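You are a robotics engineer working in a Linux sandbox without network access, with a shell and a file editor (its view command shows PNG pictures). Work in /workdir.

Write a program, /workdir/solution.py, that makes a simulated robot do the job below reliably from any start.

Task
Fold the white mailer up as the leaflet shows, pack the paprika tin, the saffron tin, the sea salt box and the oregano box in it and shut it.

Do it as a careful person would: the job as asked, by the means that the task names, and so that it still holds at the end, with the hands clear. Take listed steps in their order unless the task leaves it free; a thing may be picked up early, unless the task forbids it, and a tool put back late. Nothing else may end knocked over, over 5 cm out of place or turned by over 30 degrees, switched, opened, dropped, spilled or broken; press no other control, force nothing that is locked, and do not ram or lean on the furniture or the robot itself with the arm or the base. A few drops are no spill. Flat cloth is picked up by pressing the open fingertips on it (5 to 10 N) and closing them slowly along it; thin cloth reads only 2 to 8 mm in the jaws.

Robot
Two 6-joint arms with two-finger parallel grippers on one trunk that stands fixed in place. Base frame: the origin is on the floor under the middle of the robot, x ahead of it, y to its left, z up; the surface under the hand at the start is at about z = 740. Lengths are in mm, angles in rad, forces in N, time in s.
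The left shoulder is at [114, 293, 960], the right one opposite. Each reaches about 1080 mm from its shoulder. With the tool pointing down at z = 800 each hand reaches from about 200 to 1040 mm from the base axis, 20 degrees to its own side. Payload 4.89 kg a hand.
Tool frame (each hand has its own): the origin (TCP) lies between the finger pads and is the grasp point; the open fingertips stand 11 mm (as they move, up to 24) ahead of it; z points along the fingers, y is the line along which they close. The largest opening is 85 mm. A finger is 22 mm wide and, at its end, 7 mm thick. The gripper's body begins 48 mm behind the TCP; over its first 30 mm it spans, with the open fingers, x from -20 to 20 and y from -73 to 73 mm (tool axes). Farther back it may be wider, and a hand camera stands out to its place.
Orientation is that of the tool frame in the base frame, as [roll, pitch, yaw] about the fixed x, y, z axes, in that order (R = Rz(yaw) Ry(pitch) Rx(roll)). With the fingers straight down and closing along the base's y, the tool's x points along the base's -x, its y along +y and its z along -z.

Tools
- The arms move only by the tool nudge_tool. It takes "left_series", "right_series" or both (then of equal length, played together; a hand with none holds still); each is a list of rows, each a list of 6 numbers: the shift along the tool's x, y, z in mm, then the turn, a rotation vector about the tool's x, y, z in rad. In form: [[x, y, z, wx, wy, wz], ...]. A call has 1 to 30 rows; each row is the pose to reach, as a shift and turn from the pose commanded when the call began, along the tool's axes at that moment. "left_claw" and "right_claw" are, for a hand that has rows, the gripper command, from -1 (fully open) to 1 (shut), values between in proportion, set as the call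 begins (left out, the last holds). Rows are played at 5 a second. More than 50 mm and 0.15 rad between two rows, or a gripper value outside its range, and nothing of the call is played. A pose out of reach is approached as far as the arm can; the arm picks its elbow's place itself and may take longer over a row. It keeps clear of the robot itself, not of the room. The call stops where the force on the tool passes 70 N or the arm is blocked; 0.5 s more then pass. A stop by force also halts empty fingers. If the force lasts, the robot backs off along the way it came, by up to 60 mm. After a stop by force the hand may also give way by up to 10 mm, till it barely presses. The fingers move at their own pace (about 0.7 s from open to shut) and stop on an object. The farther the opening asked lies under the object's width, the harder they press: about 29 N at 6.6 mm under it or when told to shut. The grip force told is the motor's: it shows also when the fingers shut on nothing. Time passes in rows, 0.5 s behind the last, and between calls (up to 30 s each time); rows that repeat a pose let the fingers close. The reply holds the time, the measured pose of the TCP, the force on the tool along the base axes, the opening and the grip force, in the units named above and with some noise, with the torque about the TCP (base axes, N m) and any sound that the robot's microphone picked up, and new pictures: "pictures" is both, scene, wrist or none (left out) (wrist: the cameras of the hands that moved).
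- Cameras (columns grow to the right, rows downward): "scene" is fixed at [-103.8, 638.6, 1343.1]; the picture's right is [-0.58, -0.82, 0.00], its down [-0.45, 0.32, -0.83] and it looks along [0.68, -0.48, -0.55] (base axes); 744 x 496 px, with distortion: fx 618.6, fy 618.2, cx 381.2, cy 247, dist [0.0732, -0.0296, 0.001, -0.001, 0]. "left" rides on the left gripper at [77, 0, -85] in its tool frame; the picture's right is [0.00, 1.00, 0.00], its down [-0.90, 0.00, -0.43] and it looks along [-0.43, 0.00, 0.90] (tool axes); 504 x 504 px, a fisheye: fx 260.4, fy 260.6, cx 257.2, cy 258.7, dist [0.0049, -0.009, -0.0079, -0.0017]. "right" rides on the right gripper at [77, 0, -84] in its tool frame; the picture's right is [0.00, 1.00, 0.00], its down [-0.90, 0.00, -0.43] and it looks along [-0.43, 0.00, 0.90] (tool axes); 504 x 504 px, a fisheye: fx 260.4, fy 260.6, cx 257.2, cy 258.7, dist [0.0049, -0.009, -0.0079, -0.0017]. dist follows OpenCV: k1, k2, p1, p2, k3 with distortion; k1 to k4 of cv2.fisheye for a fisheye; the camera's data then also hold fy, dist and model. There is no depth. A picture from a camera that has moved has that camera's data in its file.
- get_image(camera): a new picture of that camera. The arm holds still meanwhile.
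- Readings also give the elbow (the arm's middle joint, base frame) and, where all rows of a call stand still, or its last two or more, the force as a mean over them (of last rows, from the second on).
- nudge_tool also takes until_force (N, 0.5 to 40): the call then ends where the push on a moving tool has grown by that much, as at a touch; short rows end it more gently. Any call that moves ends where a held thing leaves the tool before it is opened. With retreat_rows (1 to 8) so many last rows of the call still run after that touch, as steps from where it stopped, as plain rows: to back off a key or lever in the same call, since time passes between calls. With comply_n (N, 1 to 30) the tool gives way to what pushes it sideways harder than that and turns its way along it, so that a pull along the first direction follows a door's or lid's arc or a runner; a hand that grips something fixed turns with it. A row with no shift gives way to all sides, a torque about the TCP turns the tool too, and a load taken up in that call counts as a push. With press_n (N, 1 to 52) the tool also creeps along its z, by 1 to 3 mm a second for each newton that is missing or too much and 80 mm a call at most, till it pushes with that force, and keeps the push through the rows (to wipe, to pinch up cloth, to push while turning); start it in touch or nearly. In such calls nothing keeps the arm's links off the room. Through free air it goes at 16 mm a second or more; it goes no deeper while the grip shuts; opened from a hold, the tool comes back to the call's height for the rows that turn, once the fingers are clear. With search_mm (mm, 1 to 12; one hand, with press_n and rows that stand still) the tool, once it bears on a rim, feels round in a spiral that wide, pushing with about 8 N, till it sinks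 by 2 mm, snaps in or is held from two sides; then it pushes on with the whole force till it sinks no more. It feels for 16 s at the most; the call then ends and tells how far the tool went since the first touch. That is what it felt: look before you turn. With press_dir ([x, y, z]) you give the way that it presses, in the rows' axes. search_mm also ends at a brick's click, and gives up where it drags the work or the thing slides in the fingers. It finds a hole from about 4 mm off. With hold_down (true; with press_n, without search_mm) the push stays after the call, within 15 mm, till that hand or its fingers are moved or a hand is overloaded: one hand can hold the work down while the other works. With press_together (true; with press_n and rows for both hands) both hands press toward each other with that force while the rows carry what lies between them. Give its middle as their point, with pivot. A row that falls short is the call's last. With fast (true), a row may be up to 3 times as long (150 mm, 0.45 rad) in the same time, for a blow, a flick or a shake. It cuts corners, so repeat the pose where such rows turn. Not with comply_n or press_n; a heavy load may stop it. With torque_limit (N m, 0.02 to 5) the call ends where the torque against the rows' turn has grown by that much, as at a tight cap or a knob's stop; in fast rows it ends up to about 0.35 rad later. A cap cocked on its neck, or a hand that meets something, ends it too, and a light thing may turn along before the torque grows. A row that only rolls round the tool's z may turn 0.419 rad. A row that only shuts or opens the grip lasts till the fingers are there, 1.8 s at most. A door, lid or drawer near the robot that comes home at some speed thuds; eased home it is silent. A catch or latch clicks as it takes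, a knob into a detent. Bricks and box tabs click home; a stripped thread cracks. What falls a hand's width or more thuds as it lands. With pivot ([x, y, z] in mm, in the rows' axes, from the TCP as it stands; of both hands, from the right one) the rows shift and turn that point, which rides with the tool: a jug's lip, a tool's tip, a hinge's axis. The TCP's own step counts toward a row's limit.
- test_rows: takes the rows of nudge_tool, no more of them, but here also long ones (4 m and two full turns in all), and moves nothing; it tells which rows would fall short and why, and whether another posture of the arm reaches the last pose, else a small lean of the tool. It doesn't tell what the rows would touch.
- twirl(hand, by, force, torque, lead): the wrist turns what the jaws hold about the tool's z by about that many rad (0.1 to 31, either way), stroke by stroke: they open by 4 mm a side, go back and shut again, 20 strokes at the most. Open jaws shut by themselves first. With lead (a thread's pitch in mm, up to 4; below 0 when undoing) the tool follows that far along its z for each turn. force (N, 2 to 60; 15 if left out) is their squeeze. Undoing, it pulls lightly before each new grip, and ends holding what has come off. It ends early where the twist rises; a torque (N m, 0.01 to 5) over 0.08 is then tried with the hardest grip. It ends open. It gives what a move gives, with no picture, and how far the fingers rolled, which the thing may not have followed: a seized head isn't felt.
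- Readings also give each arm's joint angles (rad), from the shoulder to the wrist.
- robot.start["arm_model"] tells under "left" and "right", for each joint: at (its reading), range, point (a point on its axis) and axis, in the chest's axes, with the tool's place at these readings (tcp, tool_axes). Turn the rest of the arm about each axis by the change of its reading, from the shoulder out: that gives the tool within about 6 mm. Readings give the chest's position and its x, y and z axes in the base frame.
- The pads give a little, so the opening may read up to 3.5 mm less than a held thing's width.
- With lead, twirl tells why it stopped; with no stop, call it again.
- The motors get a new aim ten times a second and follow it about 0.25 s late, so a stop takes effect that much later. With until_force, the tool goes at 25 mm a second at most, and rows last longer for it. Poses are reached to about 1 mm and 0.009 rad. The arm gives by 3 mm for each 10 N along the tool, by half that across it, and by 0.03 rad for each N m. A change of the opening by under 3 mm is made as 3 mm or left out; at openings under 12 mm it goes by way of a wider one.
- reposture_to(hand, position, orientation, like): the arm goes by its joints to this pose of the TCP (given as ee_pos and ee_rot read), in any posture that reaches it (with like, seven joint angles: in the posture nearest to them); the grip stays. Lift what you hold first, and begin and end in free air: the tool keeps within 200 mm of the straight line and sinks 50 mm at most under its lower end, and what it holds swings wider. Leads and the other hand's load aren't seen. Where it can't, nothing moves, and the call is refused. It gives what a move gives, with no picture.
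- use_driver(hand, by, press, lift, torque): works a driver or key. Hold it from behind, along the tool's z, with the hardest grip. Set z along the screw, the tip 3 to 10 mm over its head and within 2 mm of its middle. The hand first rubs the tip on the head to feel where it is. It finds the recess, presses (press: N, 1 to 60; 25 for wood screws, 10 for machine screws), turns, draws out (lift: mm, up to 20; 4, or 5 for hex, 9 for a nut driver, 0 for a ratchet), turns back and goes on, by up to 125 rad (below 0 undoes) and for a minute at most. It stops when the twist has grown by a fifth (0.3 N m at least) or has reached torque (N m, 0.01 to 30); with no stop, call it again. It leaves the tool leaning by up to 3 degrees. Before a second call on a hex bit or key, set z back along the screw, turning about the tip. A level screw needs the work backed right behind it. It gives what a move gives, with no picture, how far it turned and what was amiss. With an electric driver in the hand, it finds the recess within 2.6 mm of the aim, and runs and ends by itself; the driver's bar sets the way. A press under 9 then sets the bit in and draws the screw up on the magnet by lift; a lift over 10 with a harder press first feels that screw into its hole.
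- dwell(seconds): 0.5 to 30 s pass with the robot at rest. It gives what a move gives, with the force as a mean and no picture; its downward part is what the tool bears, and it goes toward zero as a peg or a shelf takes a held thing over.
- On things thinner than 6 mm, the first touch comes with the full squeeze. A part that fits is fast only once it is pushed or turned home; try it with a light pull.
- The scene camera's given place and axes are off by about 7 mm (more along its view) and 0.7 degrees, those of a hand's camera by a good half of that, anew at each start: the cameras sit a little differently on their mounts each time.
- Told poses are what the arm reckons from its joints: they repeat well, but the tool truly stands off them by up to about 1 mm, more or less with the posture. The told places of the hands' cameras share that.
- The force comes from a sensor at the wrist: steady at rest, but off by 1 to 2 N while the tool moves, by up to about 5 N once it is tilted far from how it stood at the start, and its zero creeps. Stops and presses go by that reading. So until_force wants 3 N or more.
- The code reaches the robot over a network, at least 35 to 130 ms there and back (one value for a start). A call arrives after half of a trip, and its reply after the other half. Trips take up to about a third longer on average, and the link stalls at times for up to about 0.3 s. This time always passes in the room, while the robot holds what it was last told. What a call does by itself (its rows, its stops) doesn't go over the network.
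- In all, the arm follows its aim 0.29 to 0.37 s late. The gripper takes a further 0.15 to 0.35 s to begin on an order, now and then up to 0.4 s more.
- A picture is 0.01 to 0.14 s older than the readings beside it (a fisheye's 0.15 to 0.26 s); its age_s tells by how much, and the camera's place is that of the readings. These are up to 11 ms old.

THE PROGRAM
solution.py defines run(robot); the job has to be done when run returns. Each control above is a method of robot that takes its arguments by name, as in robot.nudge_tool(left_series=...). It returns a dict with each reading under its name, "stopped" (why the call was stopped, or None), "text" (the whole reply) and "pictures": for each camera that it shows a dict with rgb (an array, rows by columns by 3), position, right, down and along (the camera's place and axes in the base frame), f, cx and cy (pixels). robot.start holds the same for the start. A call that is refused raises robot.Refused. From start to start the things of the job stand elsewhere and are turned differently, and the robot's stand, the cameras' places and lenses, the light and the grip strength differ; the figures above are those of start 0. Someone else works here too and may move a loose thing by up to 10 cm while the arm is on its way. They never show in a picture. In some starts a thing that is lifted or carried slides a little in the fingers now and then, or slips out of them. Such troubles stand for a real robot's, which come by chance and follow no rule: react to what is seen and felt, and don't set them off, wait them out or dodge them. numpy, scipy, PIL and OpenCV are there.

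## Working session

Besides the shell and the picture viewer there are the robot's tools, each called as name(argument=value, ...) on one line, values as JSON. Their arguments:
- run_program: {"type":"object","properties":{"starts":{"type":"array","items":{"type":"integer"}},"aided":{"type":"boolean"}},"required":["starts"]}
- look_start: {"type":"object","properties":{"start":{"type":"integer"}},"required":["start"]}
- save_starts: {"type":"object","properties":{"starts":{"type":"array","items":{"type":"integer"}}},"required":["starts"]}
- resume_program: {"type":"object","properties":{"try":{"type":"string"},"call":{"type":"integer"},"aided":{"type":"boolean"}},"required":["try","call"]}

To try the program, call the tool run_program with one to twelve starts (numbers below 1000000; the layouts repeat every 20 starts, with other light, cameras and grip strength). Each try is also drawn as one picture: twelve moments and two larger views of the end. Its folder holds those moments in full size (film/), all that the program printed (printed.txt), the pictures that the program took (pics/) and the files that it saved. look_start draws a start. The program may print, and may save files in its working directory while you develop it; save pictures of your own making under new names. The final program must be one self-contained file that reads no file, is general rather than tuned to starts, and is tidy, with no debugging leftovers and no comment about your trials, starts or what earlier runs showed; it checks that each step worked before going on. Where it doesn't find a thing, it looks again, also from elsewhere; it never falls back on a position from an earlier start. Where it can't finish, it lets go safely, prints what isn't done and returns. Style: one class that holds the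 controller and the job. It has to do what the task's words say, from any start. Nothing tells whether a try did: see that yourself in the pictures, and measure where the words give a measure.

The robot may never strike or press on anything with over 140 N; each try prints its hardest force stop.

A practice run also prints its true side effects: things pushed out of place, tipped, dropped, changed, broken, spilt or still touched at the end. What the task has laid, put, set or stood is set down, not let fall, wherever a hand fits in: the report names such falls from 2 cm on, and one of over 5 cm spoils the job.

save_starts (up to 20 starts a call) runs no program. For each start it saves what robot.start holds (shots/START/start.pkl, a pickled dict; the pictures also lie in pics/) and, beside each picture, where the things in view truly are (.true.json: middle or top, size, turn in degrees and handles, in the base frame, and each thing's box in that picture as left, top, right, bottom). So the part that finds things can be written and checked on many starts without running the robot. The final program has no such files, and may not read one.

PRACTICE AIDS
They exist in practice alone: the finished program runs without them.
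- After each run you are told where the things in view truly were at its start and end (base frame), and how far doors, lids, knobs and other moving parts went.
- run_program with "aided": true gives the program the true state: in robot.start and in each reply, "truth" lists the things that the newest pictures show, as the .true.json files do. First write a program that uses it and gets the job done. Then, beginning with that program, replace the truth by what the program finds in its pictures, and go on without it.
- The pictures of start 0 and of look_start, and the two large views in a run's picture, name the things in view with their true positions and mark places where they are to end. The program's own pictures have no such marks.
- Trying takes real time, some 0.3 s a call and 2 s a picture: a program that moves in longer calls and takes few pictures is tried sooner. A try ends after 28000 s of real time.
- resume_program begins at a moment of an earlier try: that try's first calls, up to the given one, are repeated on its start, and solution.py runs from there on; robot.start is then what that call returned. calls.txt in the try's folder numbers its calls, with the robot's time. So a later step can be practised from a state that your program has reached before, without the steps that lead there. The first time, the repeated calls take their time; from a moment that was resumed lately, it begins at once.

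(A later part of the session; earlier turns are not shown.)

```bash
cd /workdir && cat src/a_head.py src/b_move.py
```

```text
"""Folds a roll-end mailer from its flat blank, packs four things in it and shuts it.

Lengths are in mm and angles in degrees. Two frames are used, both with z = 0 on the table top:
  table frame: u to the robot's right, v ahead of it;
  box frame:   origin in the middle of the mailer's floor, u along its front wall, v toward its lid.
A pose is (point between the fingertips, tool axes as columns). A hand is named by the sign of u on its side.
"""
from functools import partial

import cv2
import numpy as np
from scipy.ndimage import distance_transform_edt, map_coordinates
from scipy.optimize import least_squares
from scipy.spatial.transform import Rotation

LEFT, RIGHT = -1, 1
HANDS = (LEFT, RIGHT)
NAME = {LEFT: 'left', RIGHT: 'right'}
TABLE_Z = 740.0
TABLE = np.zeros(3)                 # a frame is given as (u, v, turn) in the table frame
UP = np.array([0.0, 0.0, 1.0])
CARD = 2.7                          # thickness of the board; creases turn about its middle
GRIP_HEIGHT = 8.0                   # of the fingertips over the underside of a thing that they take
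WRIST, NEAREST = 260.0, 286.0       # the wrist's distance from the fingertips, and its least from the shoulder's axis
PALE = np.array([-0.5, 0.5, 0.5], np.float32)   # a mix of r, g, b that sets white board, also in shade, off from wood
MAP_STEP = 4.0
MAP = np.stack(np.meshgrid(np.arange(-640, 640, MAP_STEP), np.arange(120, 1120, MAP_STEP), indexing='ij'), -1)

# name: length, width, height, and its place in the box (u, layer), in packing order
THINGS = {
    'paprika tin': (64, 40, 19, -26, 0),
    'saffron tin': (52, 36, 17, 29, 0),
    'sea salt box': (62, 40, 19, 29, 1),
    'oregano box': (64, 40, 18, -26, 1),
}


def blank_panels():
    """name: (parent, point on the crease, outward direction, convex outline), all in the flat blank."""
    panels = {
        'floor': (None, None, None, [(-88.3, -51.5), (88.3, -51.5), (88.3, 51.5), (-88.3, 51.5)]),
        'front': ('floor', (0, -51.5), (0, -1), [(-85, -51.5), (-85, -104.7), (85, -104.7), (85, -51.5)]),
        'back': ('floor', (0, 51.5), (0, 1), [(-85, 51.5), (-85, 104.6), (85, 104.6), (85, 51.5)]),
        'lid': ('back', (0, 104.6), (0, 1), [(-77, 104.6), (-77, 204.2), (77, 204.2), (77, 104.6)]),
        'flap': ('lid', (0, 204.2), (0, 1), [(-72.7, 204.2), (-72.7, 234), (-67.5, 246.5), (-55, 251.7),
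                                             (55, 251.7), (67.5, 246.5), (72.7, 234), (72.7, 204.2)]),
    }
    ear = [(85, 54.3), (128, 54.3), (132.6, 58.5), (132.6, 86.9), (107.5, 101.2), (85, 102.5)]
    for s in HANDS:
        for name, parent, outline in (
                ('outer', 'floor', [(88.3, -53.1), (141.2, -53.1), (141.2, 53.1), (88.3, 53.1)]),
                ('top', ('outer', s), [(141.2, -51), (148, -49), (148, 49), (141.2, 51)]),
                ('inner', ('top', s), [(148, -49), (199.6, -46.1), (199.6, 46.1), (148, 49)]),
                ('back ear', 'back', ear),
                ('front ear', 'front', [(u, -v) for u, v in ear]),
                ('wing', 'lid', [(77, 107), (100, 117.5), (113, 132), (121.2, 150), (121.2, 182.5), (77, 197.7)])):
            panels[name, s] = (parent, (s * outline[0][0], 0), (s, 0), [(s * u, v) for u, v in outline])
    return panels


PANELS = blank_panels()
FLAT = {name: 0.0 for name in PANELS}
BALANCE = np.array([0.0, 48.0, 0.0])    # the flat blank's centre of mass
# pairs of opposite inside corners of the blank's outline: two fingertips that stand there cage it
NOOKS = np.array([[(-s * 132.6, -53.1, 0), (s * u, v, 0)] for s in HANDS for u, v in ((132.6, 53.1), (77, 197.7))])


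def sin(a):
    return np.sin(np.radians(a))


def cos(a):
    return np.cos(np.radians(a))


def vec(*xyz):
    return np.array(xyz, float)


def unit(a):
    return a / np.linalg.norm(a, axis=-1, keepdims=True)


def wrap(a, period=360):
    return (a + period / 2) % period - period / 2


def steps(a, b, size):
    """Evenly spaced values from just after a up to b."""
    return np.linspace(a, b, int(abs(b - a) / size) + 2)[1:]


def turn(axis, a):
    k = np.array([[0, -axis[2], axis[1]], [axis[2], 0, -axis[0]], [-axis[1], axis[0], 0]], float)
    return np.eye(3) + sin(a) * k + (1 - cos(a)) * k @ k


def axes(z, y):
    """Tool axes with the fingers along z, closing along y."""
    z, y = vec(*z), vec(*y)
    return np.column_stack([np.cross(y, z), y, z])


def down(spin=0.0, lean_u=0.0, lean_v=0.0):
    """Fingers down and camera toward -v, spun about the vertical, then the wrist leant toward +u and +v."""
    return turn((0, 1, 0), lean_u) @ turn((1, 0, 0), -lean_v) @ turn(UP, spin) @ axes(-UP, (-1, 0, 0))


def way_round(start, end):
    """The rotation vector (rad, tool axes) from one tool attitude to another that does not pass the wrist's stop."""
    rotvec = Rotation.from_matrix(start.T @ end).as_rotvec()
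    a, b = (Rotation.from_matrix(tool @ down().T).as_quat() for tool in (start, end))
    angle = np.linalg.norm(rotvec)
    return rotvec * (1 - 2 * np.pi / angle) if angle > 1.5 and a @ b * a[3] * b[3] < 0 else rotvec


def to_table(frame, points):
    return np.asarray(points, float) @ turn(UP, frame[2]).T + (frame[0], frame[1], 0)


def from_table(frame, points):
    return (np.asarray(points, float) - (frame[0], frame[1], 0)) @ turn(UP, frame[2])


def fold(angles):
    """name: (rotation, shift) that takes each panel from the flat blank to its place at these crease angles."""
    placed = {'floor': (np.eye(3), np.zeros(3))}
    for name, (parent, point, out, _) in PANELS.items():
        if parent:
            rot, shift = placed[parent]
            own, pivot = turn((out[1], -out[0], 0), angles.get(name, 0)), vec(*point, CARD / 2)
            placed[name] = rot @ own, shift + rot @ (pivot - own @ pivot)
    return placed


def on_panel(name, angles, point, tool=np.eye(3)):
    """A pose given in the flat blank, carried along with a panel."""
    rot, shift = fold(angles)[name]
    return rot @ vec(*point) + shift, rot @ tool


def finger_reach(width):
    """How far the fingertips stand ahead of the TCP at this opening."""
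    return np.sqrt(57.5 ** 2 - (width / 2 - 5.7) ** 2) - 33.1


def hand_balls(tip, tool, width):
    """Balls that enclose a hand at this pose: their middles and radii. The first 13 are the gripper's."""
    w, balls = width / 2, [(0, 0, -90, 36)]
    for s in HANDS:
        balls += [(0, s * (w + 6), z, 15) for z in (-5, -17, -29)]
        balls += [(0, s * (w + 15), -47, 22), (0, s * (w / 2 + 42), -70, 22), (0, s * 55, -92, 24)]
    balls = np.array(balls + [(75, 0, -118, 40)] + [(0, 0, z, 58) for z in range(-130, -320, -30)])
    return tip + balls[:, :3] @ tool.T, balls[:, 3]


def rim_points():
    """Points along all panels' outlines in the flat blank: their panels' numbers, places and directions."""
    rims = []
    for number, (name, (_, _, _, outline)) in enumerate(PANELS.items()):
        for a, b in zip(outline, outline[1:] + outline[:1]):
            a, b = vec(*a, 0), vec(*b, 0)
            for k in np.linspace(0, 1, int(np.linalg.norm(b - a) / 4) + 1)[1:-1]:
                p = a + (b - a) * k
                if not (name == 'front' and abs(p[0]) < 13 or name[0] == 'inner' and abs(p[1]) < 12):   # notch, tab
                    rims.append((number, p, unit(b - a)))
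    return tuple(map(np.array, zip(*rims)))


def panel_planes(outline):
    """The planes that bound a panel: their outward normals, their offsets, and which are white (faces and creases)."""
    corners = np.c_[outline, np.zeros(len(outline))]
    normals = unit(np.cross(np.roll(corners, -1, 0) - corners, UP))
    normals *= np.sign(((corners - corners.mean(0)) * normals).sum(1))[:, None]
    beyond = (corners + np.roll(corners, -1, 0) + normals)[:, :2] / 2
    creases = [any(cv2.pointPolygonTest(np.float32(other[3]), tuple(point), False) > 0 for other in PANELS.values())
               for point in beyond]
    return np.vstack([UP, -UP, normals]), np.r_[CARD, 0, (normals * corners).sum(1)], np.r_[True, True, creases]


RIM_PANEL, RIM_POINT, RIM_ALONG = rim_points()
PLANES = [panel_planes(panel[3]) for panel in PANELS.values()]


def place_rims(angles, numbers, flat):
    rots, shifts = map(np.array, zip(*fold(angles).values()))
    return np.einsum('nij,nj->ni', rots[numbers], flat) + shifts[numbers]


def cell(points):
    """The map's cells under these points, as an index."""
    index = np.round((np.asarray(points)[..., :2] - MAP[0, 0]) / MAP_STEP).astype(int)
    index = np.clip(index, 0, np.array(MAP.shape[:2]) - 1)
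    return index[..., 0], index[..., 1]


def blobs(mask):
    """The convex outlines of a mask's patches, in cells, the largest first."""
    outlines = cv2.findContours(mask.astype(np.uint8), cv2.RETR_EXTERNAL, cv2.CHAIN_APPROX_SIMPLE)[0]
    return sorted((cv2.convexHull(outline) for outline in outlines), key=cv2.contourArea, reverse=True)


def patch(frame, half_u, half_v):
    """The map's cells that a rectangle covers."""
    local = (MAP - frame[:2]) @ turn(UP, frame[2])[:2, :2]
    return (abs(local[..., 0]) <= half_u) & (abs(local[..., 1]) <= half_v)


def overlap(a, size_a, b, size_b):
    """Whether two rectangles overlap, each given by its frame and its size along u and v."""
    first, second = (((float(f[0]), float(f[1])), tuple(map(float, size)), float(f[2])) for f, size in ((a, size_a), (b, size_b)))
    return cv2.rotatedRectangleIntersection(first, second)[0] != cv2.INTERSECT_NONE


def distance_to(mask):
    return distance_transform_edt(~mask) * MAP_STEP if mask.any() else np.full(mask.shape, 1e3)


class Trouble(Exception):
    """A step did not work."""


def require(condition, complaint):
    if not condition:
        raise Trouble(complaint)


class MailerJob:
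    def __init__(self, robot):
        self.robot = robot
        self.reply = robot.start
        self.tcp, self.tool, self.width = {}, {}, {}        # as last commanded, in the table frame
        for hand in HANDS:
            self.take_measured(hand)
            self.width[hand] = min(85.0, self.opening(hand))
        self.mount = {hand: np.zeros(6) for hand in HANDS}  # each camera's turn (rad) and shift on its mount
        self.white = {hand: np.full(3, 200.0) for hand in HANDS}
        self.box = TABLE.copy()
        self.angles = dict(FLAT)
        self.loose = set()                                  # the creases that are neither flat nor locked
        self.on_table = self.to_leaflet = None              # maps of the distance to the table's edge and to the leaflet
        self.things = {}                                    # name: (u, v, turn of its long side), table frame
        self.packed = []
        self.laden = None                                   # the hand that holds a thing
        self.holding = {}                                   # hand: where it holds the mailer down
        self.clicks = 0                                     # heard so far
        self.retrying = False
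        self.shoulder = {hand: self.from_base(robot.start['arm_model'][NAME[hand]]['point'][0])[:2] for hand in HANDS}

    # ------------------------------------------------------------------ readings and moves

    @staticmethod
    def from_base(v, point=False):
        return vec(-v[1], v[0], v[2] - (TABLE_Z if point else 0))

    def measured(self, hand):
        rot = Rotation.from_euler('xyz', self.reply[NAME[hand] + '_ee_rot']).as_matrix()
        return self.from_base(self.reply[NAME[hand] + '_ee_pos'], True), turn(UP, 90) @ rot

    def take_measured(self, hand):
        self.tcp[hand], self.tool[hand] = self.measured(hand)

    def nudge_box(self, u, v):
        """Notes that the mailer has been pushed along its own axes."""
        self.box = np.r_[to_table(self.box, (u, v, 0))[:2], self.box[2]]

    def opening(self, hand):
        return self.reply[NAME[hand] + '_width']

    def force(self, hand):
        """The force on the tool, in the box frame."""
        force = self.reply.get(NAME[hand] + '_mean force', self.reply[NAME[hand] + '_force'])
        return self.from_base(force) @ turn(UP, self.box[2])

    def tip(self, hand):
        """Where the fingertips are, in the box frame."""
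        tcp, tool = self.measured(hand)
        return from_table(self.box, tcp + tool[:, 2] * finger_reach(self.opening(hand)))

    def pose(self, hand, frame=None):
        """The pose last commanded."""
        frame = self.box if frame is None else frame
        tip = self.tcp[hand] + self.tool[hand][:, 2] * finger_reach(self.width[hand])
        return from_table(frame, tip), turn(UP, -frame[2]) @ self.tool[hand]

    def plan_rows(self, ways, frame, step, rest):
        """TCP poses, as many for each hand, that lead through the hands' ways in even steps."""
        legs = max(len(way) for way in ways.values())
        rows = {hand: [(self.tcp[hand], self.tool[hand])] for hand in ways}
        for i in range(legs):
            goals = {}
            for hand, way in ways.items():
                tip, tool = way[min(i, len(way) - 1)]
                tool = turn(UP, frame[2]) @ tool
                p, r = rows[hand][-1]
                shift = to_table(frame, tip) - tool[:, 2] * finger_reach(self.width[hand]) - p
                goals[hand] = p, r, shift, way_round(r, tool)
            n = max(int(max(np.linalg.norm(d) / step, np.linalg.norm(w) / 0.12)) + 1 for _, _, d, w in goals.values())
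            for hand, (p, r, d, w) in goals.items():
                rows[hand] += [(p + d * k / n, r @ Rotation.from_rotvec(w * k / n).as_matrix()) for k in range(1, n + 1)]
        return {hand: way[1:] + way[-1:] * rest for hand, way in rows.items()}

    def play(self, ways, width=None, frame=None, step=30.0, rest=1, carrying=False, roughly=False, **options):
        """Moves the hands along their ways (hand: pose or list of poses). Tells whether a touch or a slip ended it."""
        ways = {hand: way if isinstance(way, list) else [way] for hand, way in ways.items()}
        if width is not None:
            for hand in ways:
                self.width[hand] = width
                options[NAME[hand] + '_claw'] = float(1 - 2 * width / 85)
        rows = self.plan_rows(ways, self.box if frame is None else frame, step, rest)
        done, total = 0, len(next(iter(rows.values())))
        while done < total:
            for hand, way in rows.items():
                p0, r0 = self.tcp[hand], self.tool[hand]
                options[NAME[hand] + '_series'] = [
                    np.r_[r0.T @ (p - p0), Rotation.from_matrix(r0.T @ r).as_rotvec()].tolist() for p, r in way[done:done + 30]]
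            try:
                self.reply = self.robot.nudge_tool(**options)
            except self.robot.Refused as refusal:
                raise Trouble(f'a move was refused: {refusal}')
            self.clicks += 'click' in self.reply['text']
            stop = self.reply['stopped']
            for hand, way in rows.items():
                self.tcp[hand], self.tool[hand] = way[min(done + 30, total) - 1]
                short = 'out of reach' in self.reply['text'] and np.linalg.norm(self.measured(hand)[0] - self.tcp[hand]) > 1.5
                if stop or short or 'press_n' in options:
                    self.take_measured(hand)
                if short and not roughly:
                    stop = stop or 'a pose was out of reach'
            if not stop:
                done += 30
            elif 'as much as was asked' in stop or (carrying and 'held thing' in stop):
                return True
            elif 'held thing' in stop:          # a panel has sprung out of the fingers, which does no harm
                gaps = [[np.linalg.norm(p - self.tcp[hand]) + 200 * np.linalg.norm(r - self.tool[hand])
                         for p, r in way[done:done + 30]] for hand, way in rows.items()]
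                done += int(np.sum(gaps, 0).argmin())
            else:
                raise Trouble(f'the arm was stopped: {stop}')
        return False

    def move(self, hand, way, width=None, **options):
        return self.play({hand: way}, width, **options)

    def shift(self, hand, by, width=None, **options):
        tip, tool = self.pose(hand)
        return self.move(hand, (tip + by, tool), width, **options)

    def grip(self, hand, width, rest=4):
        """Sets the opening; the fingertips keep their depth."""
        self.shift(hand, 0, width, rest=rest)

    def lower(self, hand, depth, force=4.0, step=1.5):
        """Lowers the hand till it touches something, and tells whether it did."""
        return self.shift(hand, -UP * depth, step=step, until_force=force)

    def press(self, hand, force, rest=6, **options):
        tip, tool = self.pose(hand)
        self.move(hand, (tip, tool), rest=rest, press_n=force, press_dir=(-UP @ tool).tolist(), **options)

    def hold(self, hand, point, tool, force):
        """Keeps the mailer pressed to the table with shut fingers, and has the other hand see that they are in place."""
        if hand in self.holding:
            if self.holding[hand] == point:
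                return
            self.release(hand)
        for _ in range(3):
            self.move(hand, [(vec(*point[:2], z), tool) for z in (120, 70)], 0)
            if not self.move(hand, (vec(*point) + UP * 8, tool), step=5, until_force=8) and self.lower(hand, 16):
                self.press(hand, force, rest=8, hold_down=True)
                self.holding[hand] = point
                self.look([-hand])
                if np.linalg.norm(self.tip(hand)[:2] - point[:2]) < 12:
                    return
            self.release(hand, 90)
            self.look(HANDS)
        raise Trouble('the mailer could not be held down')

    def release(self, hand, height=40):
        """Ends a push straight upward, so that the mailer is not dragged."""
        self.holding.pop(hand, None)
        self.shift(hand, UP * height, step=10, rest=2)
        self.take_measured(hand)
```

```bash
cd /workdir && cat src/f_fold.py
```

```text
    # ------------------------------------------------------------------ folding the tray

    def prise(self, hand, pivot, out, length, preload, angle):
        """Presses a fingertip against the cut edge of a flat panel and lifts the edge by friction."""
        pivot, out = vec(*pivot, 0), vec(*out, 0)
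        tool = down(np.degrees(np.arctan2(out[0], -out[1])))
        beside = pivot + out * (length + 17)
        self.move(hand, [(beside + UP * z, tool) for z in (110, 40, 5)], 0, rest=2)
        idle = self.force(hand)
        if not self.lower(hand, 9, force=3, step=0.7):
            raise Trouble('no table was felt beside the mailer')
        start, lead = self.pose(hand)[0] - out * 6 - UP * 0.3, preload * 0.3
        self.move(hand, [(start + out * 5, tool), (start - out * lead, tool)], step=3, rest=2)
        for _ in range(5):
            missing = preload - (self.force(hand) - idle) @ out
            if -2.5 < missing < 1.5:
                break
            more = np.clip(missing * 0.35, -3, 3)
            lead += more
            self.shift(hand, -out * more, step=2, rest=2)
        crept = (self.tip(hand) - start) @ out
        hinge = start + out * (crept - length)

        def at(a):
            radius = length - lead - crept - preload / 10 * min(1, a / 20)      # makes up for what the blank gives
            return hinge + out * (radius * cos(a) + CARD / 2 * sin(a)) + UP * radius * sin(a), tool

        rises = np.r_[1, 2.5, 4.5, 7, 10, np.arange(14, np.radians(angle) * length, 6)]
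        self.move(hand, [at(a) for a in np.r_[np.degrees(rises / length), angle]], rest=2)
        self.move(hand, (hinge + out * (length + 8) + UP * length * 0.6, tool), step=6)
        self.nudge_box(*out[:2] * crept)

    def push_over(self, hand, pivot, out, length, angle, twice=False):
        """Gets a fingertip under a lifted panel and folds it well past upright, so that it springs back to standing."""
        pivot, out = vec(*pivot, 0.5), vec(*out, 0)
        tool = down(np.degrees(np.arctan2(out[0], -out[1])))

        def at(a):
            if a > 90:
                return pivot + out * (11 + (length - 11) * cos(a) + CARD / 2 * sin(a)) + UP * ((length - 11) * sin(a) - CARD * cos(a)), tool
            radius = length - np.interp(a, (50, 85), (2, 0))
            return pivot + out * (11 + radius * cos(a) + CARD / 2 * sin(a)) + UP * max(0, radius * sin(a) - 11), tool

        beside = pivot + out * (length + 15)
        height = max(self.pose(hand)[0][2], 30)
        self.move(hand, [(beside + UP * height, tool), (beside + UP * 3, tool)] + [at(a) for a in steps(12, angle, 6)], 0,
                  rest=20 if twice else 2)
        if twice:
            self.move(hand, [at(a) for a in np.r_[steps(angle, 95, 6), steps(95, angle, 6)]], rest=20)
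        way = [at(a) for a in steps(angle, 0.58 * angle - 15, 6)]
        self.move(hand, way + [(way[-1][0] + out * 8 + UP * 70, tool)])

    def stand_up(self, name, pivot, out, length, preload, angle, enough, twice=False):
        for harder in (1, 1.2, 1.4, 1.2):
            if self.angles[name] < 15:
                self.prise(RIGHT, pivot, out, length, preload * harder, 50)
            self.push_over(RIGHT, pivot, out, length, angle, twice)
            self.look([RIGHT], {name: 0.58 * angle}, {name: (0, 92)})
            if self.angles[name] > enough:
                return
        raise Trouble(f'a panel would not stand up: {name}')

    def fold_front(self):
        self.pin_blank()
        self.stand_up('front', (12, -51.5), (0, -1), 53.2, 20, 135, 66, twice=True)

    def crank_back(self):
        """Pinches the back wall's raised ear and turns the wall up by it."""
        ear = ('back ear', RIGHT)
        wall0, ear0 = self.angles['back'], self.angles[ear]
        tool = axes((-cos(40), -sin(40), 0), UP)

        def at(wall, back=0):
            swing = np.interp(wall, (20, 90, 135), (ear0, 0, -12)) if wall0 < 20 else np.interp(wall, (wall0, 135), (ear0, -12))
            return on_panel(ear, {'back': wall, ear: swing}, vec(106, 76, CARD / 2) - tool[:, 2] * back, tool)

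        self.move(RIGHT, [at(wall0, 90), at(wall0, 50)], 22)
        self.move(RIGHT, at(wall0), step=12)
        self.grip(RIGHT, 0, rest=5)
        self.move(RIGHT, [at(a) for a in steps(wall0, 134, 6)], rest=20)
        self.move(RIGHT, [at(a) for a in np.r_[steps(134, 95, 6), steps(95, 134, 6)]], rest=20)
        self.move(RIGHT, [at(a) for a in steps(134, 82, 6)])
        self.grip(RIGHT, 22)
        self.move(RIGHT, [at(82, 60), at(82, 130)])

    def fold_back(self):
        ear = ('back ear', RIGHT)
        if self.angles['back'] < 20 and self.angles[ear] < 50:
            self.pin_blank()
            self.stand_up(ear, (85, 72), (1, 0), 47.6, 8, 130, 50)
        self.hold(LEFT, (-15, -28, 4), down(0, -10, 0), 30)
        self.crank_back()
        self.look([RIGHT], {'back': 73, 'lid': -29, ear: 8}, {'back': (0, 90), 'lid': (-50, 2), ear: (0, 72)})
        require(self.angles['back'] > 60, 'the back wall does not stand')

    def hold_floor(self, hand, force=30):
        if -hand in self.holding:
            self.stand_aside(-hand)
        self.hold(hand, (hand * 35, -4, 6), down(hand * 90, hand * 18), force)

    def stand_aside(self, hand):
        self.release(hand, 60)
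        self.stand_by(hand)

    def turn_ear(self, s, wall):
        """Pushes an ear in and far past square, so that it springs back to about square."""
        name, side, rest = (wall + ' ear', s), 1 if wall == 'back' else -1, self.angles[wall]

        def at(a, gap=0):
            tool = down(0, s * np.interp(a, (0, 150), (45, 25)), np.interp(a, (20, 110), (0, -18 * (side > 0))))
            spot = s * np.interp(a, (0, 80, 152), (119, 111, 126)), side * np.interp(a, (0, 80), (71, 67)), 0
            point, panel = on_panel(name, {wall: np.interp(a, (0, 60), (rest, 86)), name: a}, spot)
            away = -panel[:, 2]
            return point + away * (gap + 11 * abs(away @ tool[:, 0]) + 7 * abs(away @ tool[:, 1])), tool

        point, tool = at(0, 14)
        self.move(s, [(point + offset, tool) for offset in ((s * 55, -side * 20, 110), (s * 45, 0, 60), (s * 25, 0, 0), (0, 0, 0))], 0)
        self.move(s, [at(a) for a in np.linspace(0, 152, 16)], rest=8)
        way = [at(a, 8) for a in range(142, 69, -10)]
        self.move(s, way + [(way[-1][0] + (s * 35, 0, 50), way[-1][1])])

    def fold_ears(self, s):
        ears = [('back ear', s), ('front ear', s)]
        self.hold_floor(-s)
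        self.turn_ear(s, 'back')
        self.turn_ear(s, 'front')
        self.look([s], dict.fromkeys(ears, 79), dict.fromkeys(ears, (0, 100)))
        require(all(self.angles[ear] > 62 for ear in ears), 'an ear does not stay in')

    @staticmethod
    def jaws(s, u, z, lean, width):
        """The pose of open jaws at a side wall that puts the outer finger's tip at (u, z)."""
        return vec(s * (u - width / 2 * cos(lean)), 0, z + width / 2 * sin(lean)), down(0, s * lean)

    def lift_side(self, s):
        """Lifts the end of a side strip, gets a finger under it and creases it so that it stays half up."""
        outer, top, inner = ('outer', s), ('top', s), ('inner', s)

        def at(a):
            return self.jaws(s, 88.3 + 97.5 * cos(a), CARD / 2 + 97.5 * sin(a), 50, 44)

        def end_height():
            return on_panel(inner, self.angles, (s * 199.6, 0, 0))[0][2]

        self.hold_floor(-s)
        for preload in (11, 13, 15, 9, 13):
            if end_height() < 7.5:
                self.prise(s, (s * 144.6, 0), (s, 0), 57.7, preload, 45)
                self.shift(s, (s * 10, 0, 60))
                self.look([s], {inner: 10, top: 3}, {inner: (0, 28)})
            if end_height() >= 7.5 and self.angles[outer] <= 30:
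                self.move(s, [self.jaws(s, u, z, 50, 44) for u, z in ((230, 130), (222, 40), (212, 6.5))], 44)
                self.move(s, self.jaws(s, 186, 6.5, 50, 44), step=5)
                self.move(s, [at(a) for a in steps(0, 100, 6)], rest=8)
                self.move(s, [at(a) for a in steps(100, 55, 10)] + [self.jaws(s, 215, z, 50, 44) for z in (90, 150)])
                self.look([s], {outer: 43, top: 1, inner: 15}, {outer: (0, 60)})
            if self.angles[outer] > 30:
                self.loose.discard(inner)
                return
        raise Trouble('the side strip would not lift')

    def draw_walls(self):
        """Squeezes the left ears together, which pulls front and back wall upright, and holds the box down by them."""
        tool = down(-90)
        if LEFT in self.holding:
            self.stand_aside(LEFT)
        self.look([LEFT])
        self.move(LEFT, [(vec(-110, 0, 140), tool), (vec(-90, 0, 90), tool), (vec(-90, 0, 63), tool)], 60, rest=2)
        require(self.lower(LEFT, 16, step=1), 'the left ears were not felt')
        for width in (50, 40, 30):
            self.press(LEFT, 7, rest=3)
            self.move(LEFT, (vec(-90, 0, self.pose(LEFT)[0][2] - 3.5), tool), width, rest=3)
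        self.press(LEFT, 16, hold_down=True)
        self.shift(LEFT, UP * 4.5, 37, rest=4)
        self.holding[LEFT] = 'ears'
        self.look([RIGHT], {'front': 89, 'back': 89}, {'front': (66, 94), 'back': (66, 94), ('outer', LEFT): (8, 50)})
        require(all(85.5 < self.angles[wall] < 94 for wall in ('front', 'back')), 'front and back wall are not upright')

    def roll_side(self, s):
        """Raises the outer wall against the ears, rolls the inner wall over them and squeezes its tab to the slot."""
        def at(a, width):
            radius = np.interp(a, (40, 90), (92, 87))
            return self.jaws(s, 91.3 + radius * cos(a) + width / 2, radius * sin(a) - 1.65 - width * 0.866, 60, width)

        point, tool = at(21, 28)
        self.move(s, [(point + offset, tool) for offset in ((s * 30, 0, 140), (s * 30, 0, 0), (0, 0, 0))], 28)
        self.move(s, [at(a, 28) for a in steps(21, 60, 7)])
        self.move(s, [at(a, 44) for a in steps(60, 90, 7)], 44)
        self.move(s, [self.jaws(s, 90.3, 46, lean, 44) for lean in (60, 45)], step=6)
        for width in (36, 28):
            self.move(s, self.jaws(s, 90.3, 46, 45, width), width, rest=3)
        self.move(s, [self.jaws(s, 90.3, z, lean, 28) for z, lean in ((46, 30), (44, 15), (40, 5), (33, 0))], step=4)
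        self.move(s, [self.jaws(s, 90.3, z, 0, 34) for z in (25, 6)], 34, step=4, rest=2)
        for _ in range(8):
            width = self.opening(s)
            if width < 11:
                break
            self.move(s, self.jaws(s, 90, 6, 0, max(9.5, width - 5)), max(0, width - 7), rest=3)
        self.grip(s, 14, rest=5)
        self.grip(s, 25)
        self.move(s, (vec(s * 85, 0, 72), down()), step=15)

    def seat_side(self, s):
        """Presses the wall's top down, which takes its tab home. Tells whether the top is then at its proper height."""
        self.grip(s, 0, rest=3)
        self.move(s, (vec(s * 82, 0, 62), down()))
        if self.lower(s, 12, step=1):
            self.press(s, 15)
        level = abs(self.tip(s)[2] - 55) < 1.3
        self.release(s, 60)
        return level

    def lock_side(self, s):
        outer, ears = ('outer', s), [('front ear', s), ('back ear', s)]
        locked = {outer: 89.5, ('top', s): 94.5, ('inner', s): 84.6, **dict.fromkeys(ears + ['front', 'back'], 89.4)}
        before = {name: self.angles[name] for name in locked}
        sprung = [{**before, outer: a, ('top', s): top, ('inner', s): inner}
                  for top, inner in ((57, 30), (57, 50), (1, 15)) for a in range(10, 70, 5)]
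        clicks = self.clicks
        if s == RIGHT:
            self.draw_walls()
        else:
            self.hold_floor(RIGHT, 25)
        self.roll_side(s)
        level = self.seat_side(s)
        self.stand_aside(-s)
        self.look([s], locked, cases=sprung)
        require(self.angles[outer] > 82 and (self.clicks > clicks or level and self.retrying), 'the tab did not click home')
        self.angles.update(locked)
        self.loose -= set(locked)
```

```bash
cd /workdir && cat src/c_see.py src/d_survey.py
```

```text
    # ------------------------------------------------------------------ cameras

    def snap(self, hand):
        """A picture from a hand's camera, with what is needed to measure in it."""
        picture = self.robot.get_image(camera=NAME[hand])['pictures'][NAME[hand]]
        rgb = np.asarray(picture['rgb'], np.float32)
        view = {
            'hand': hand, 'rgb': rgb, 'light': cv2.GaussianBlur(rgb @ PALE, (0, 0), 0.6),
            'position': self.from_base(picture['position'], True),
            'axes': np.column_stack([self.from_base(picture[k]) for k in ('right', 'down', 'along')]),
            'f': vec(picture['f'], picture.get('fy', picture['f'])), 'centre': vec(picture['cx'], picture['cy']),
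            'dist': vec(*picture.get('dist', [0] * 4)),
        }
        view['clear'] = self.clear_pixels(view)
        return view

    def camera(self, view):
        mount = self.mount[view['hand']]
        return view['position'] + view['axes'] @ mount[3:], view['axes'] @ Rotation.from_rotvec(mount[:3]).as_matrix()

    def project(self, view, points):
        position, rot = self.camera(view)
        local = (points - position) @ rot
        radius = np.hypot(local[..., 0], local[..., 1]) + 1e-9
        angle = np.arctan2(radius, local[..., 2])
        scale = angle * np.polyval(np.r_[view['dist'][::-1], 1], np.minimum(angle, 1.2) ** 2) / radius
        return view['centre'] + view['f'] * local[..., :2] * scale[..., None]

    def clear_pixels(self, view):
        """Marks the pixels inside the lens's circle that no gripper covers."""
        rows, columns = view['light'].shape
        clear = np.zeros((rows, columns), np.uint8)
        cv2.circle(clear, (columns // 2, rows // 2), rows // 2 - 10, 1, -1)
        position = self.camera(view)[0]
        for hand in HANDS:
            tcp, tool = self.measured(hand)
            balls = list(zip(*hand_balls(tcp + tool[:, 2] * finger_reach(self.opening(hand)), tool, self.opening(hand))))
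            for middle, radius in balls[:13] if hand == view['hand'] else balls:
                size = view['f'][0] * np.arcsin(min(1, radius / np.linalg.norm(middle - position)))
                cv2.circle(clear, tuple(int(k) for k in self.project(view, middle)), int(size * 1.05) + 3, 0, -1)
        return clear

    @staticmethod
    def sample(image, pixels):
        return map_coordinates(image, [pixels[..., 1], pixels[..., 0]], order=1)

    def from_above(self, view, grid, height):
        """The picture laid on a level grid, and where it is clear."""
        pixels = self.project(view, np.dstack([grid, np.full(grid.shape[:2], height)])).astype(np.float32)
        return cv2.remap(view['rgb'], pixels, None, cv2.INTER_LINEAR), cv2.remap(view['clear'], pixels, None, cv2.INTER_NEAREST) > 0

    @staticmethod
    def aim(target, distance, bearing, slant):
        """The pose from which a hand's camera sees the target beside the fingers. Bearing 0 is from the front."""
        tool = turn(UP, bearing) @ down(0, 0, 8 - slant)
        camera = vec(*target) + distance * turn(UP, bearing) @ vec(0, -sin(slant), cos(slant))
        return camera + tool @ (-77, 0, 109), tool

    # ------------------------------------------------------------------ measuring the mailer

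    @staticmethod
    def first_hit(placed, origin, rays):
        """For each ray: the number of the panel that it meets first (-1 for none), and how white that face should look."""
        nearest, seen, whiteness = np.full(len(rays), np.inf), np.full(len(rays), -1), np.zeros(len(rays))
        for number, ((rot, shift), (normals, offsets, white)) in enumerate(zip(placed.values(), PLANES)):
            rate = rays @ rot @ normals.T + 1e-12
            reach = (offsets - normals @ ((origin - shift) @ rot)) / rate
            entries = np.where(rate < 0, reach, -np.inf)
            entry = entries.max(1)
            hit = (entry > 0) & (entry < np.where(rate > 0, reach, np.inf).min(1)) & (entry < nearest)
            lit = np.where(normals @ rot[2] > 0.2, 1, 0.25)
            nearest[hit], seen[hit], whiteness[hit] = entry[hit], number, (white * lit)[entries[hit].argmax(1)]
        return seen, whiteness

    def rims(self, view, box, angles):
        """Points where this view should show white board against a cut edge or the table.

        Gives their panels' numbers, their places in the flat blank, their pixels, the way to the dark side and their weights.
        """
        numbers, flat = np.tile(RIM_PANEL, 2), np.vstack([RIM_POINT, RIM_POINT + UP * CARD])
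        points = place_rims(angles, numbers, flat)
        along = place_rims(angles, numbers, flat + np.tile(RIM_ALONG, (2, 1))) - points
        pixels = self.project(view, to_table(box, points))
        keep = self.sample(view['clear'], pixels) > 0
        numbers, flat, points, along, pixels = (x[keep] for x in (numbers, flat, points, along, pixels))
        placed, origin = fold(angles), from_table(box, self.camera(view)[0])
        rays = unit(points - origin)
        across = unit(np.cross(rays, along)) / view['f'][0]
        seen, whiteness = map(np.array, zip(*(self.first_hit(placed, origin, rays + k * across) for k in (-1.5, -0.5, 0.5, 1.5))))
        white = whiteness > 0
        keep = (white[0] == white[1]) & (white[1] != white[2]) & (white[2] == white[3]) & (seen[1:3] == numbers).any(0)
        normal = unit(self.project(view, to_table(box, points + along * 0.1)) - pixels)[:, ::-1] * (1, -1)
        beside = self.project(view, to_table(box, origin + (rays + across) * 100)) - pixels
        normal *= (np.sign((normal * beside).sum(1)) * np.where(white[0], 1, -1))[:, None]
        return numbers[keep], flat[keep], pixels[keep], normal[keep], whiteness.max(0)[keep]

    def find_edges(self, view, pixels, normal, reach):
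        """The best step from light to dark along each normal: its offset in pixels, and whether there is one."""
        offsets = np.arange(-reach - 0.75, reach + 0.8, 0.25)
        light = self.sample(view['light'], pixels[:, None] + normal[:, None] * offsets[:, None])
        fall = (light[:, :-6] - light[:, 6:]) / (self.white[view['hand']] @ PALE)
        offsets = offsets[3:-3]
        peaks = np.zeros_like(fall)
        peaks[:, 1:-1] = fall[:, 1:-1] * ((fall[:, 1:-1] >= fall[:, :-2]) & (fall[:, 1:-1] >= fall[:, 2:]))
        best = (peaks * (1 - 0.5 * (offsets / reach) ** 2)).argmax(1)
        return offsets[best], peaks[np.arange(len(best)), best] > 0.06

    def fit(self, views, free=(), reaches=(8, 5, 3, 2), calibrate=False):
        """Fits the box pose, the free creases and, if asked, the cameras' mounts to the edges in the views."""
        free = list(free)
        start = np.r_[self.box, [self.angles[n] for n in free]]
        spread = np.r_[10, 10, 5, [10] * len(free)]
        if calibrate:
            start = np.r_[start, np.zeros(12)]
            spread = np.r_[spread, [0.006, 0.006, 0.006, 3, 3, 3] * 2]

        def adopt(x):
            x = start + x * spread
            self.box = x[:3]
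            self.angles.update(zip(free, x[3:]))
            if calibrate:
                self.mount = {LEFT: x[-12:-6], RIGHT: x[-6:]}

        def misses(x):
            adopt(x)
            result = [x]
            for view, numbers, flat, target, normal in matches:
                points = to_table(self.box, place_rims(self.angles, numbers, flat))
                result.append(((self.project(view, points) - target) * normal).sum(1))
            return np.concatenate(result)

        x, bounds = np.zeros(len(start)), np.full(len(start), np.inf)
        bounds[3:3 + len(free)] = 1.2
        if calibrate:
            x[-12:] = np.r_[self.mount[LEFT], self.mount[RIGHT]] / spread[-12:]
        for reach in reaches:
            matches = []
            for view in views:
                numbers, flat, pixels, normal, _ = self.rims(view, self.box, self.angles)
                offset, found = self.find_edges(view, pixels, normal, reach)
                target = pixels + normal * offset[:, None]
                matches.append((view, numbers[found], flat[found], target[found], normal[found]))
            x = least_squares(misses, x, bounds=(-bounds, bounds), loss='cauchy', f_scale=reach / 3, max_nfev=15, xtol=1e-4).x
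            adopt(x)

    def support(self, views, angles, slack):
        """How many rim points lie on an edge in the views, and the weight of those that do not."""
        hits = misses = 0
        for view in views:
            _, _, pixels, normal, weight = self.rims(view, self.box, angles)
            offset, found = self.find_edges(view, pixels, normal, slack + 1)
            found &= abs(offset) <= slack
            hits, misses = hits + found.sum(), misses + weight[~found].sum()
        return hits, misses

    def agreement(self, views):
        hits, misses = self.support(views, self.angles, 1.0)
        return hits / max(hits + misses, 60)

    def choose(self, views, cases):
        """Adopts the case (crease: angle) that the views bear out best."""
        self.angles.update(max(cases, key=lambda case: np.subtract(*self.support(views, {**self.angles, **case}, 2.0))))

    def search_box(self, views, radius, swing):
        """Moves the box pose to where its rims have the most contrast, for a mailer that has been pushed."""
        shifts = np.arange(-radius, radius + 1, 5.0)
        shifts = np.stack(np.meshgrid(shifts, shifts, [0.0]), -1).reshape(-1, 1, 3)
        spins = np.arange(-swing, swing + 1, 4.0)
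        contrast = np.zeros((len(spins), len(shifts)))
        for view in views:
            numbers, flat, _, normal, _ = (x[::3] for x in self.rims(view, self.box, self.angles))
            light = np.minimum(view['light'] / (self.white[view['hand']] @ PALE), 0.55)
            for i, spin in enumerate(spins):
                pixels = self.project(view, to_table(self.box + UP * spin, place_rims(self.angles, numbers, flat)) + shifts)
                step = self.sample(light, pixels - 3.5 * normal) - self.sample(light, pixels + 3.5 * normal)
                contrast[i] += (step * self.sample(view['clear'], pixels)).sum(1)
        i, k = np.unravel_index(contrast.argmax(), contrast.shape)
        self.box = self.box + shifts[k, 0] + UP * spins[i]

    def measure(self, views, scans=None, cases=()):
        """Measures the mailer and tells whether it was seen.

        Cases are shapes that it may have instead of the expected one; scans (crease: range) name creases that may be anywhere.
        """
        box, angles, results = self.box, self.angles, []
        free = [name for name in PANELS if name in self.loose]
        for radius, swing in ((0, 0), (30, 12), (110, 32)):
            self.box, self.angles = box.copy(), dict(angles)
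            if radius:
                self.search_box(views, radius, swing)
            if cases:
                self.choose(views, [{}, *cases])
            if scans:
                self.fit(views, [name for name in free if name not in scans], (6, 3))
                for name, (low, high) in scans.items():
                    self.choose(views, [{}] + [{name: a} for a in range(low, high + 1, 4)])
            self.fit(views, free)
            results.append((self.agreement(views), self.box, self.angles))
            if results[-1][0] > 0.7:
                break
        quality, self.box, self.angles = max(results, key=lambda result: result[0])
        if quality < 0.52:
            self.box, self.angles = box, angles
        return quality >= 0.52

    def look(self, hands, expect=None, scans=None, cases=()):
        """Takes the hands to where they see the whole mailer, and measures it; from elsewhere too, if that fails."""
        self.angles.update(expect or {})
        self.loose.update(scans or {})
        for distance, bearing, slant in ((300, 65, 40), (380, 45, 35), (380, 90, 45)):
            self.play({s: self.aim((*self.box[:2], 20), distance, s * bearing, slant) for s in hands}, 0, TABLE, rest=3, roughly=True)
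            if self.measure([self.snap(s) for s in HANDS], scans, cases):
                return
        raise Trouble('the mailer was lost from sight')

    def glance(self, hand):
        """Measures the mailer anew if a hand that stands by sees that it has been moved."""
        box = self.box
        moved = not self.measure([self.snap(hand)]) or abs(self.box - box).max() > 5
        if moved:
            self.look([hand])
        else:
            self.box = box

    def stand_by(self, hand):
        """Takes a hand out of the other one's way, with its camera on the mailer."""
        self.move(hand, self.aim((*self.box[:2], 20), 420, hand * 75, 48), 0, frame=TABLE, rest=2)

    def find_flat_blank(self, views):
        """Matches the flat blank's outline, at every turn, against the views laid on the table."""
        layers = []
        for view in views:
            rgb, clear = self.from_above(view, MAP, CARD)
            layers.append(np.where(clear, np.clip(rgb[..., 2] / np.percentile(rgb[clear, 2], 97) * 4 - 2.2, -1, 1), np.nan))
        seen = ~np.isnan(layers).all(0)
        white = np.zeros(seen.shape, np.float32)
        white[seen] = np.nanmedian(np.array(layers)[:, seen], 0)
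        half, best = 72, (0.0, None)
        white = cv2.copyMakeBorder(white, *[half] * 4, cv2.BORDER_CONSTANT, value=0)
        for spin in range(-180, 180, 3):
            shape = self.blank_mask(vec(0, 0, spin), -half * MAP_STEP, (2 * half + 1,) * 2)
            ring = cv2.dilate(shape, np.ones((11, 11))) - shape
            score = cv2.matchTemplate(white, (shape / shape.sum() - ring / ring.sum()).astype(np.float32), cv2.TM_CCORR) / 2
            if score.max() > best[0]:
                best = score.max(), vec(*MAP[np.unravel_index(score.argmax(), score.shape)], spin)
        return best[1] if best[0] > 0.45 else None

    @staticmethod
    def blank_mask(box, corner=MAP[0, 0], shape=MAP.shape[:2]):
        mask = np.zeros(shape, np.uint8)
        for _, _, _, outline in PANELS.values():
            cells = (to_table(box, np.c_[outline, np.zeros(len(outline))])[:, :2] - corner) / MAP_STEP
            cv2.fillConvexPoly(mask, np.round(cells[:, ::-1] * 16).astype(np.int32), 1, shift=4)
        return mask

    # ------------------------------------------------------------------ survey

    def overview(self, u, v, lean):
        """Both cameras' views of the table from high above."""
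        self.play({s: (vec(s * u, v, 300), down(0, 0, lean)) for s in HANDS}, 0, frame=TABLE, rest=3)
        return [self.snap(s) for s in HANDS]

    def survey(self):
        """Finds the blank, and calibrates the cameras on its outline."""
        views = self.overview(260, 640, -25) + self.overview(260, 480, 0)
        box = self.find_flat_blank(views)
        for place in ((120, 600, 0), (420, 600, 0)):
            if box is None:
                views += self.overview(*place)
                box = self.find_flat_blank(views)
        if box is None:
            raise Trouble('the blank was not found')
        self.box = box
        middle = to_table(box, BALANCE)
        for distance, bearing, slant, aside in ((330, 15, 25, 130), (340, 50, 38, 20), (270, 95, 15, 130), (330, 90, 45, 0)):
            self.play({s: self.aim(middle + (s * aside, 0, 0), distance, s * bearing, slant) for s in HANDS}, frame=TABLE, rest=3)
            views += [self.snap(s) for s in HANDS]
        for s in HANDS:
            shots = [self.from_above(view, MAP, CARD) for view in views if view['hand'] == s]
            self.white[s] = np.median(np.vstack([rgb[clear & (self.blank_mask(box) > 0)] for rgb, clear in shots]), 0)
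        self.fit(views, reaches=(12, 8, 5, 3, 2), calibrate=True)
        if self.agreement(views) < 0.75:
            raise Trouble('the cameras could not be calibrated on the blank')
        self.map_table(views)
        self.things = self.spot(views)

    def map_table(self, views):
        """Maps the table top by its wood's colour, and the leaflet as the large white thing on it."""
        layers = []
        for view in views:
            rgb, clear = self.from_above(view, MAP, 0)
            position = self.camera(view)[0]
            clear &= np.linalg.norm(MAP - position[:2], axis=-1) < 2 * position[2]
            layers.append(np.ma.masked_array(rgb / self.white[view['hand']], ~np.dstack([clear] * 3)))
        usual, darkest = np.ma.median(np.ma.stack(layers), 0).filled(0), np.ma.stack(layers).min(0).filled(0)
        to_blank = distance_to(self.blank_mask(self.box) > 0)
        redness = (usual[..., 0] - usual[..., 1]) / (usual[..., 0] + usual[..., 1] + 1e-6)
        beside = (to_blank > 10) & (to_blank < 50)
        wood = (abs(redness / np.median(redness[beside]) - 1.1) < 0.45) & (usual[..., 0] > 0.55 * np.median(usual[beside, 0]))
        wood = cv2.morphologyEx(wood.astype(np.uint8), cv2.MORPH_OPEN, np.ones((3, 3)))
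        wide = np.vstack([hull for hull in blobs(wood) if cv2.contourArea(hull) > 1000])
        table = cv2.fillConvexPoly(np.zeros_like(wood), cv2.convexHull(wide), 1) > 0
        self.on_table = distance_to(~np.pad(table[1:-1, 1:-1], 1))
        white = table & (darkest[..., 2] > 0.45) & (to_blank > 6)
        leaflet = np.zeros_like(wood)
        for hull in blobs(cv2.morphologyEx(white.astype(np.uint8), cv2.MORPH_CLOSE, np.ones((3, 3)))):
            if cv2.contourArea(hull) > 400:
                cv2.fillConvexPoly(leaflet, hull, 1)
        self.to_leaflet = distance_to(leaflet > 0)

    # ------------------------------------------------------------------ the four things

    def colours(self, view, grid, height):
        """For each thing, where the view shows its colour. Glare adds white, which these differences leave out."""
        rgb, clear = self.from_above(view, grid, height)
        r, g, b = np.moveaxis(rgb / self.white[view['hand']], -1, 0)
        masks = {
            'paprika tin': (r - g) - 2 * abs(g - b) > 0.1 + 0.12 * g,
            'saffron tin': (g - b - 0.8 * abs(r - g) > 0.1) & (r > g),
            'sea salt box': b - np.maximum(r, g) > 0.04 + 0.06 * b,
            'oregano box': np.minimum(g - r, g - b) > 0.03 + 0.04 * g,
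        }
        return {name: mask & clear for name, mask in masks.items()}

    def spot(self, views, around=None, level=0.0):
        """The things that lie at this level: their footprints are what their outlines at top and bottom share."""
        if around is None:
            step, corner, shape = 2.0, MAP[0, 0], np.array(MAP.shape[:2]) * 2
        else:
            step, corner, shape = 1.0, around[:2] - 150, (300, 300)
        grid = corner + step * np.moveaxis(np.indices(shape), 0, -1)
        joiner = cv2.getStructuringElement(cv2.MORPH_ELLIPSE, (int(9 / step) | 1,) * 2)
        best = {}
        for view in views:
            bottom, top = self.colours(view, grid, level), self.colours(view, grid, level + 18)
            for name, (length, width, *_) in THINGS.items():
                shared = np.ones(shape, bool)
                for mask in (bottom[name], top[name]):
                    filled = np.zeros(shape, np.uint8)
                    for hull in blobs(cv2.morphologyEx(mask.astype(np.uint8), cv2.MORPH_CLOSE, joiner))[:4]:
                        cv2.fillConvexPoly(filled, hull, 1)
                    shared &= filled > 0
                for hull in blobs(shared)[:4]:
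                    a, b, c, _ = cv2.boxPoints(cv2.minAreaRect(hull))[:, ::-1] * step + corner
                    short, long = sorted((b - a, c - b), key=np.linalg.norm)
                    misfit = np.hypot(np.linalg.norm(long) - length, np.linalg.norm(short) - width)
                    misfit += np.linalg.norm(self.camera(view)[0][:2] - (a + c) / 2) / 80
                    if misfit < best.get(name, (14,))[0] and self.on_table[cell((a + c) / 2)] > 0:
                        best[name] = misfit, np.r_[(a + c) / 2, wrap(np.degrees(np.arctan2(-long[0], long[1])), 180)]
        return {name: place for name, (_, place) in best.items()}
```

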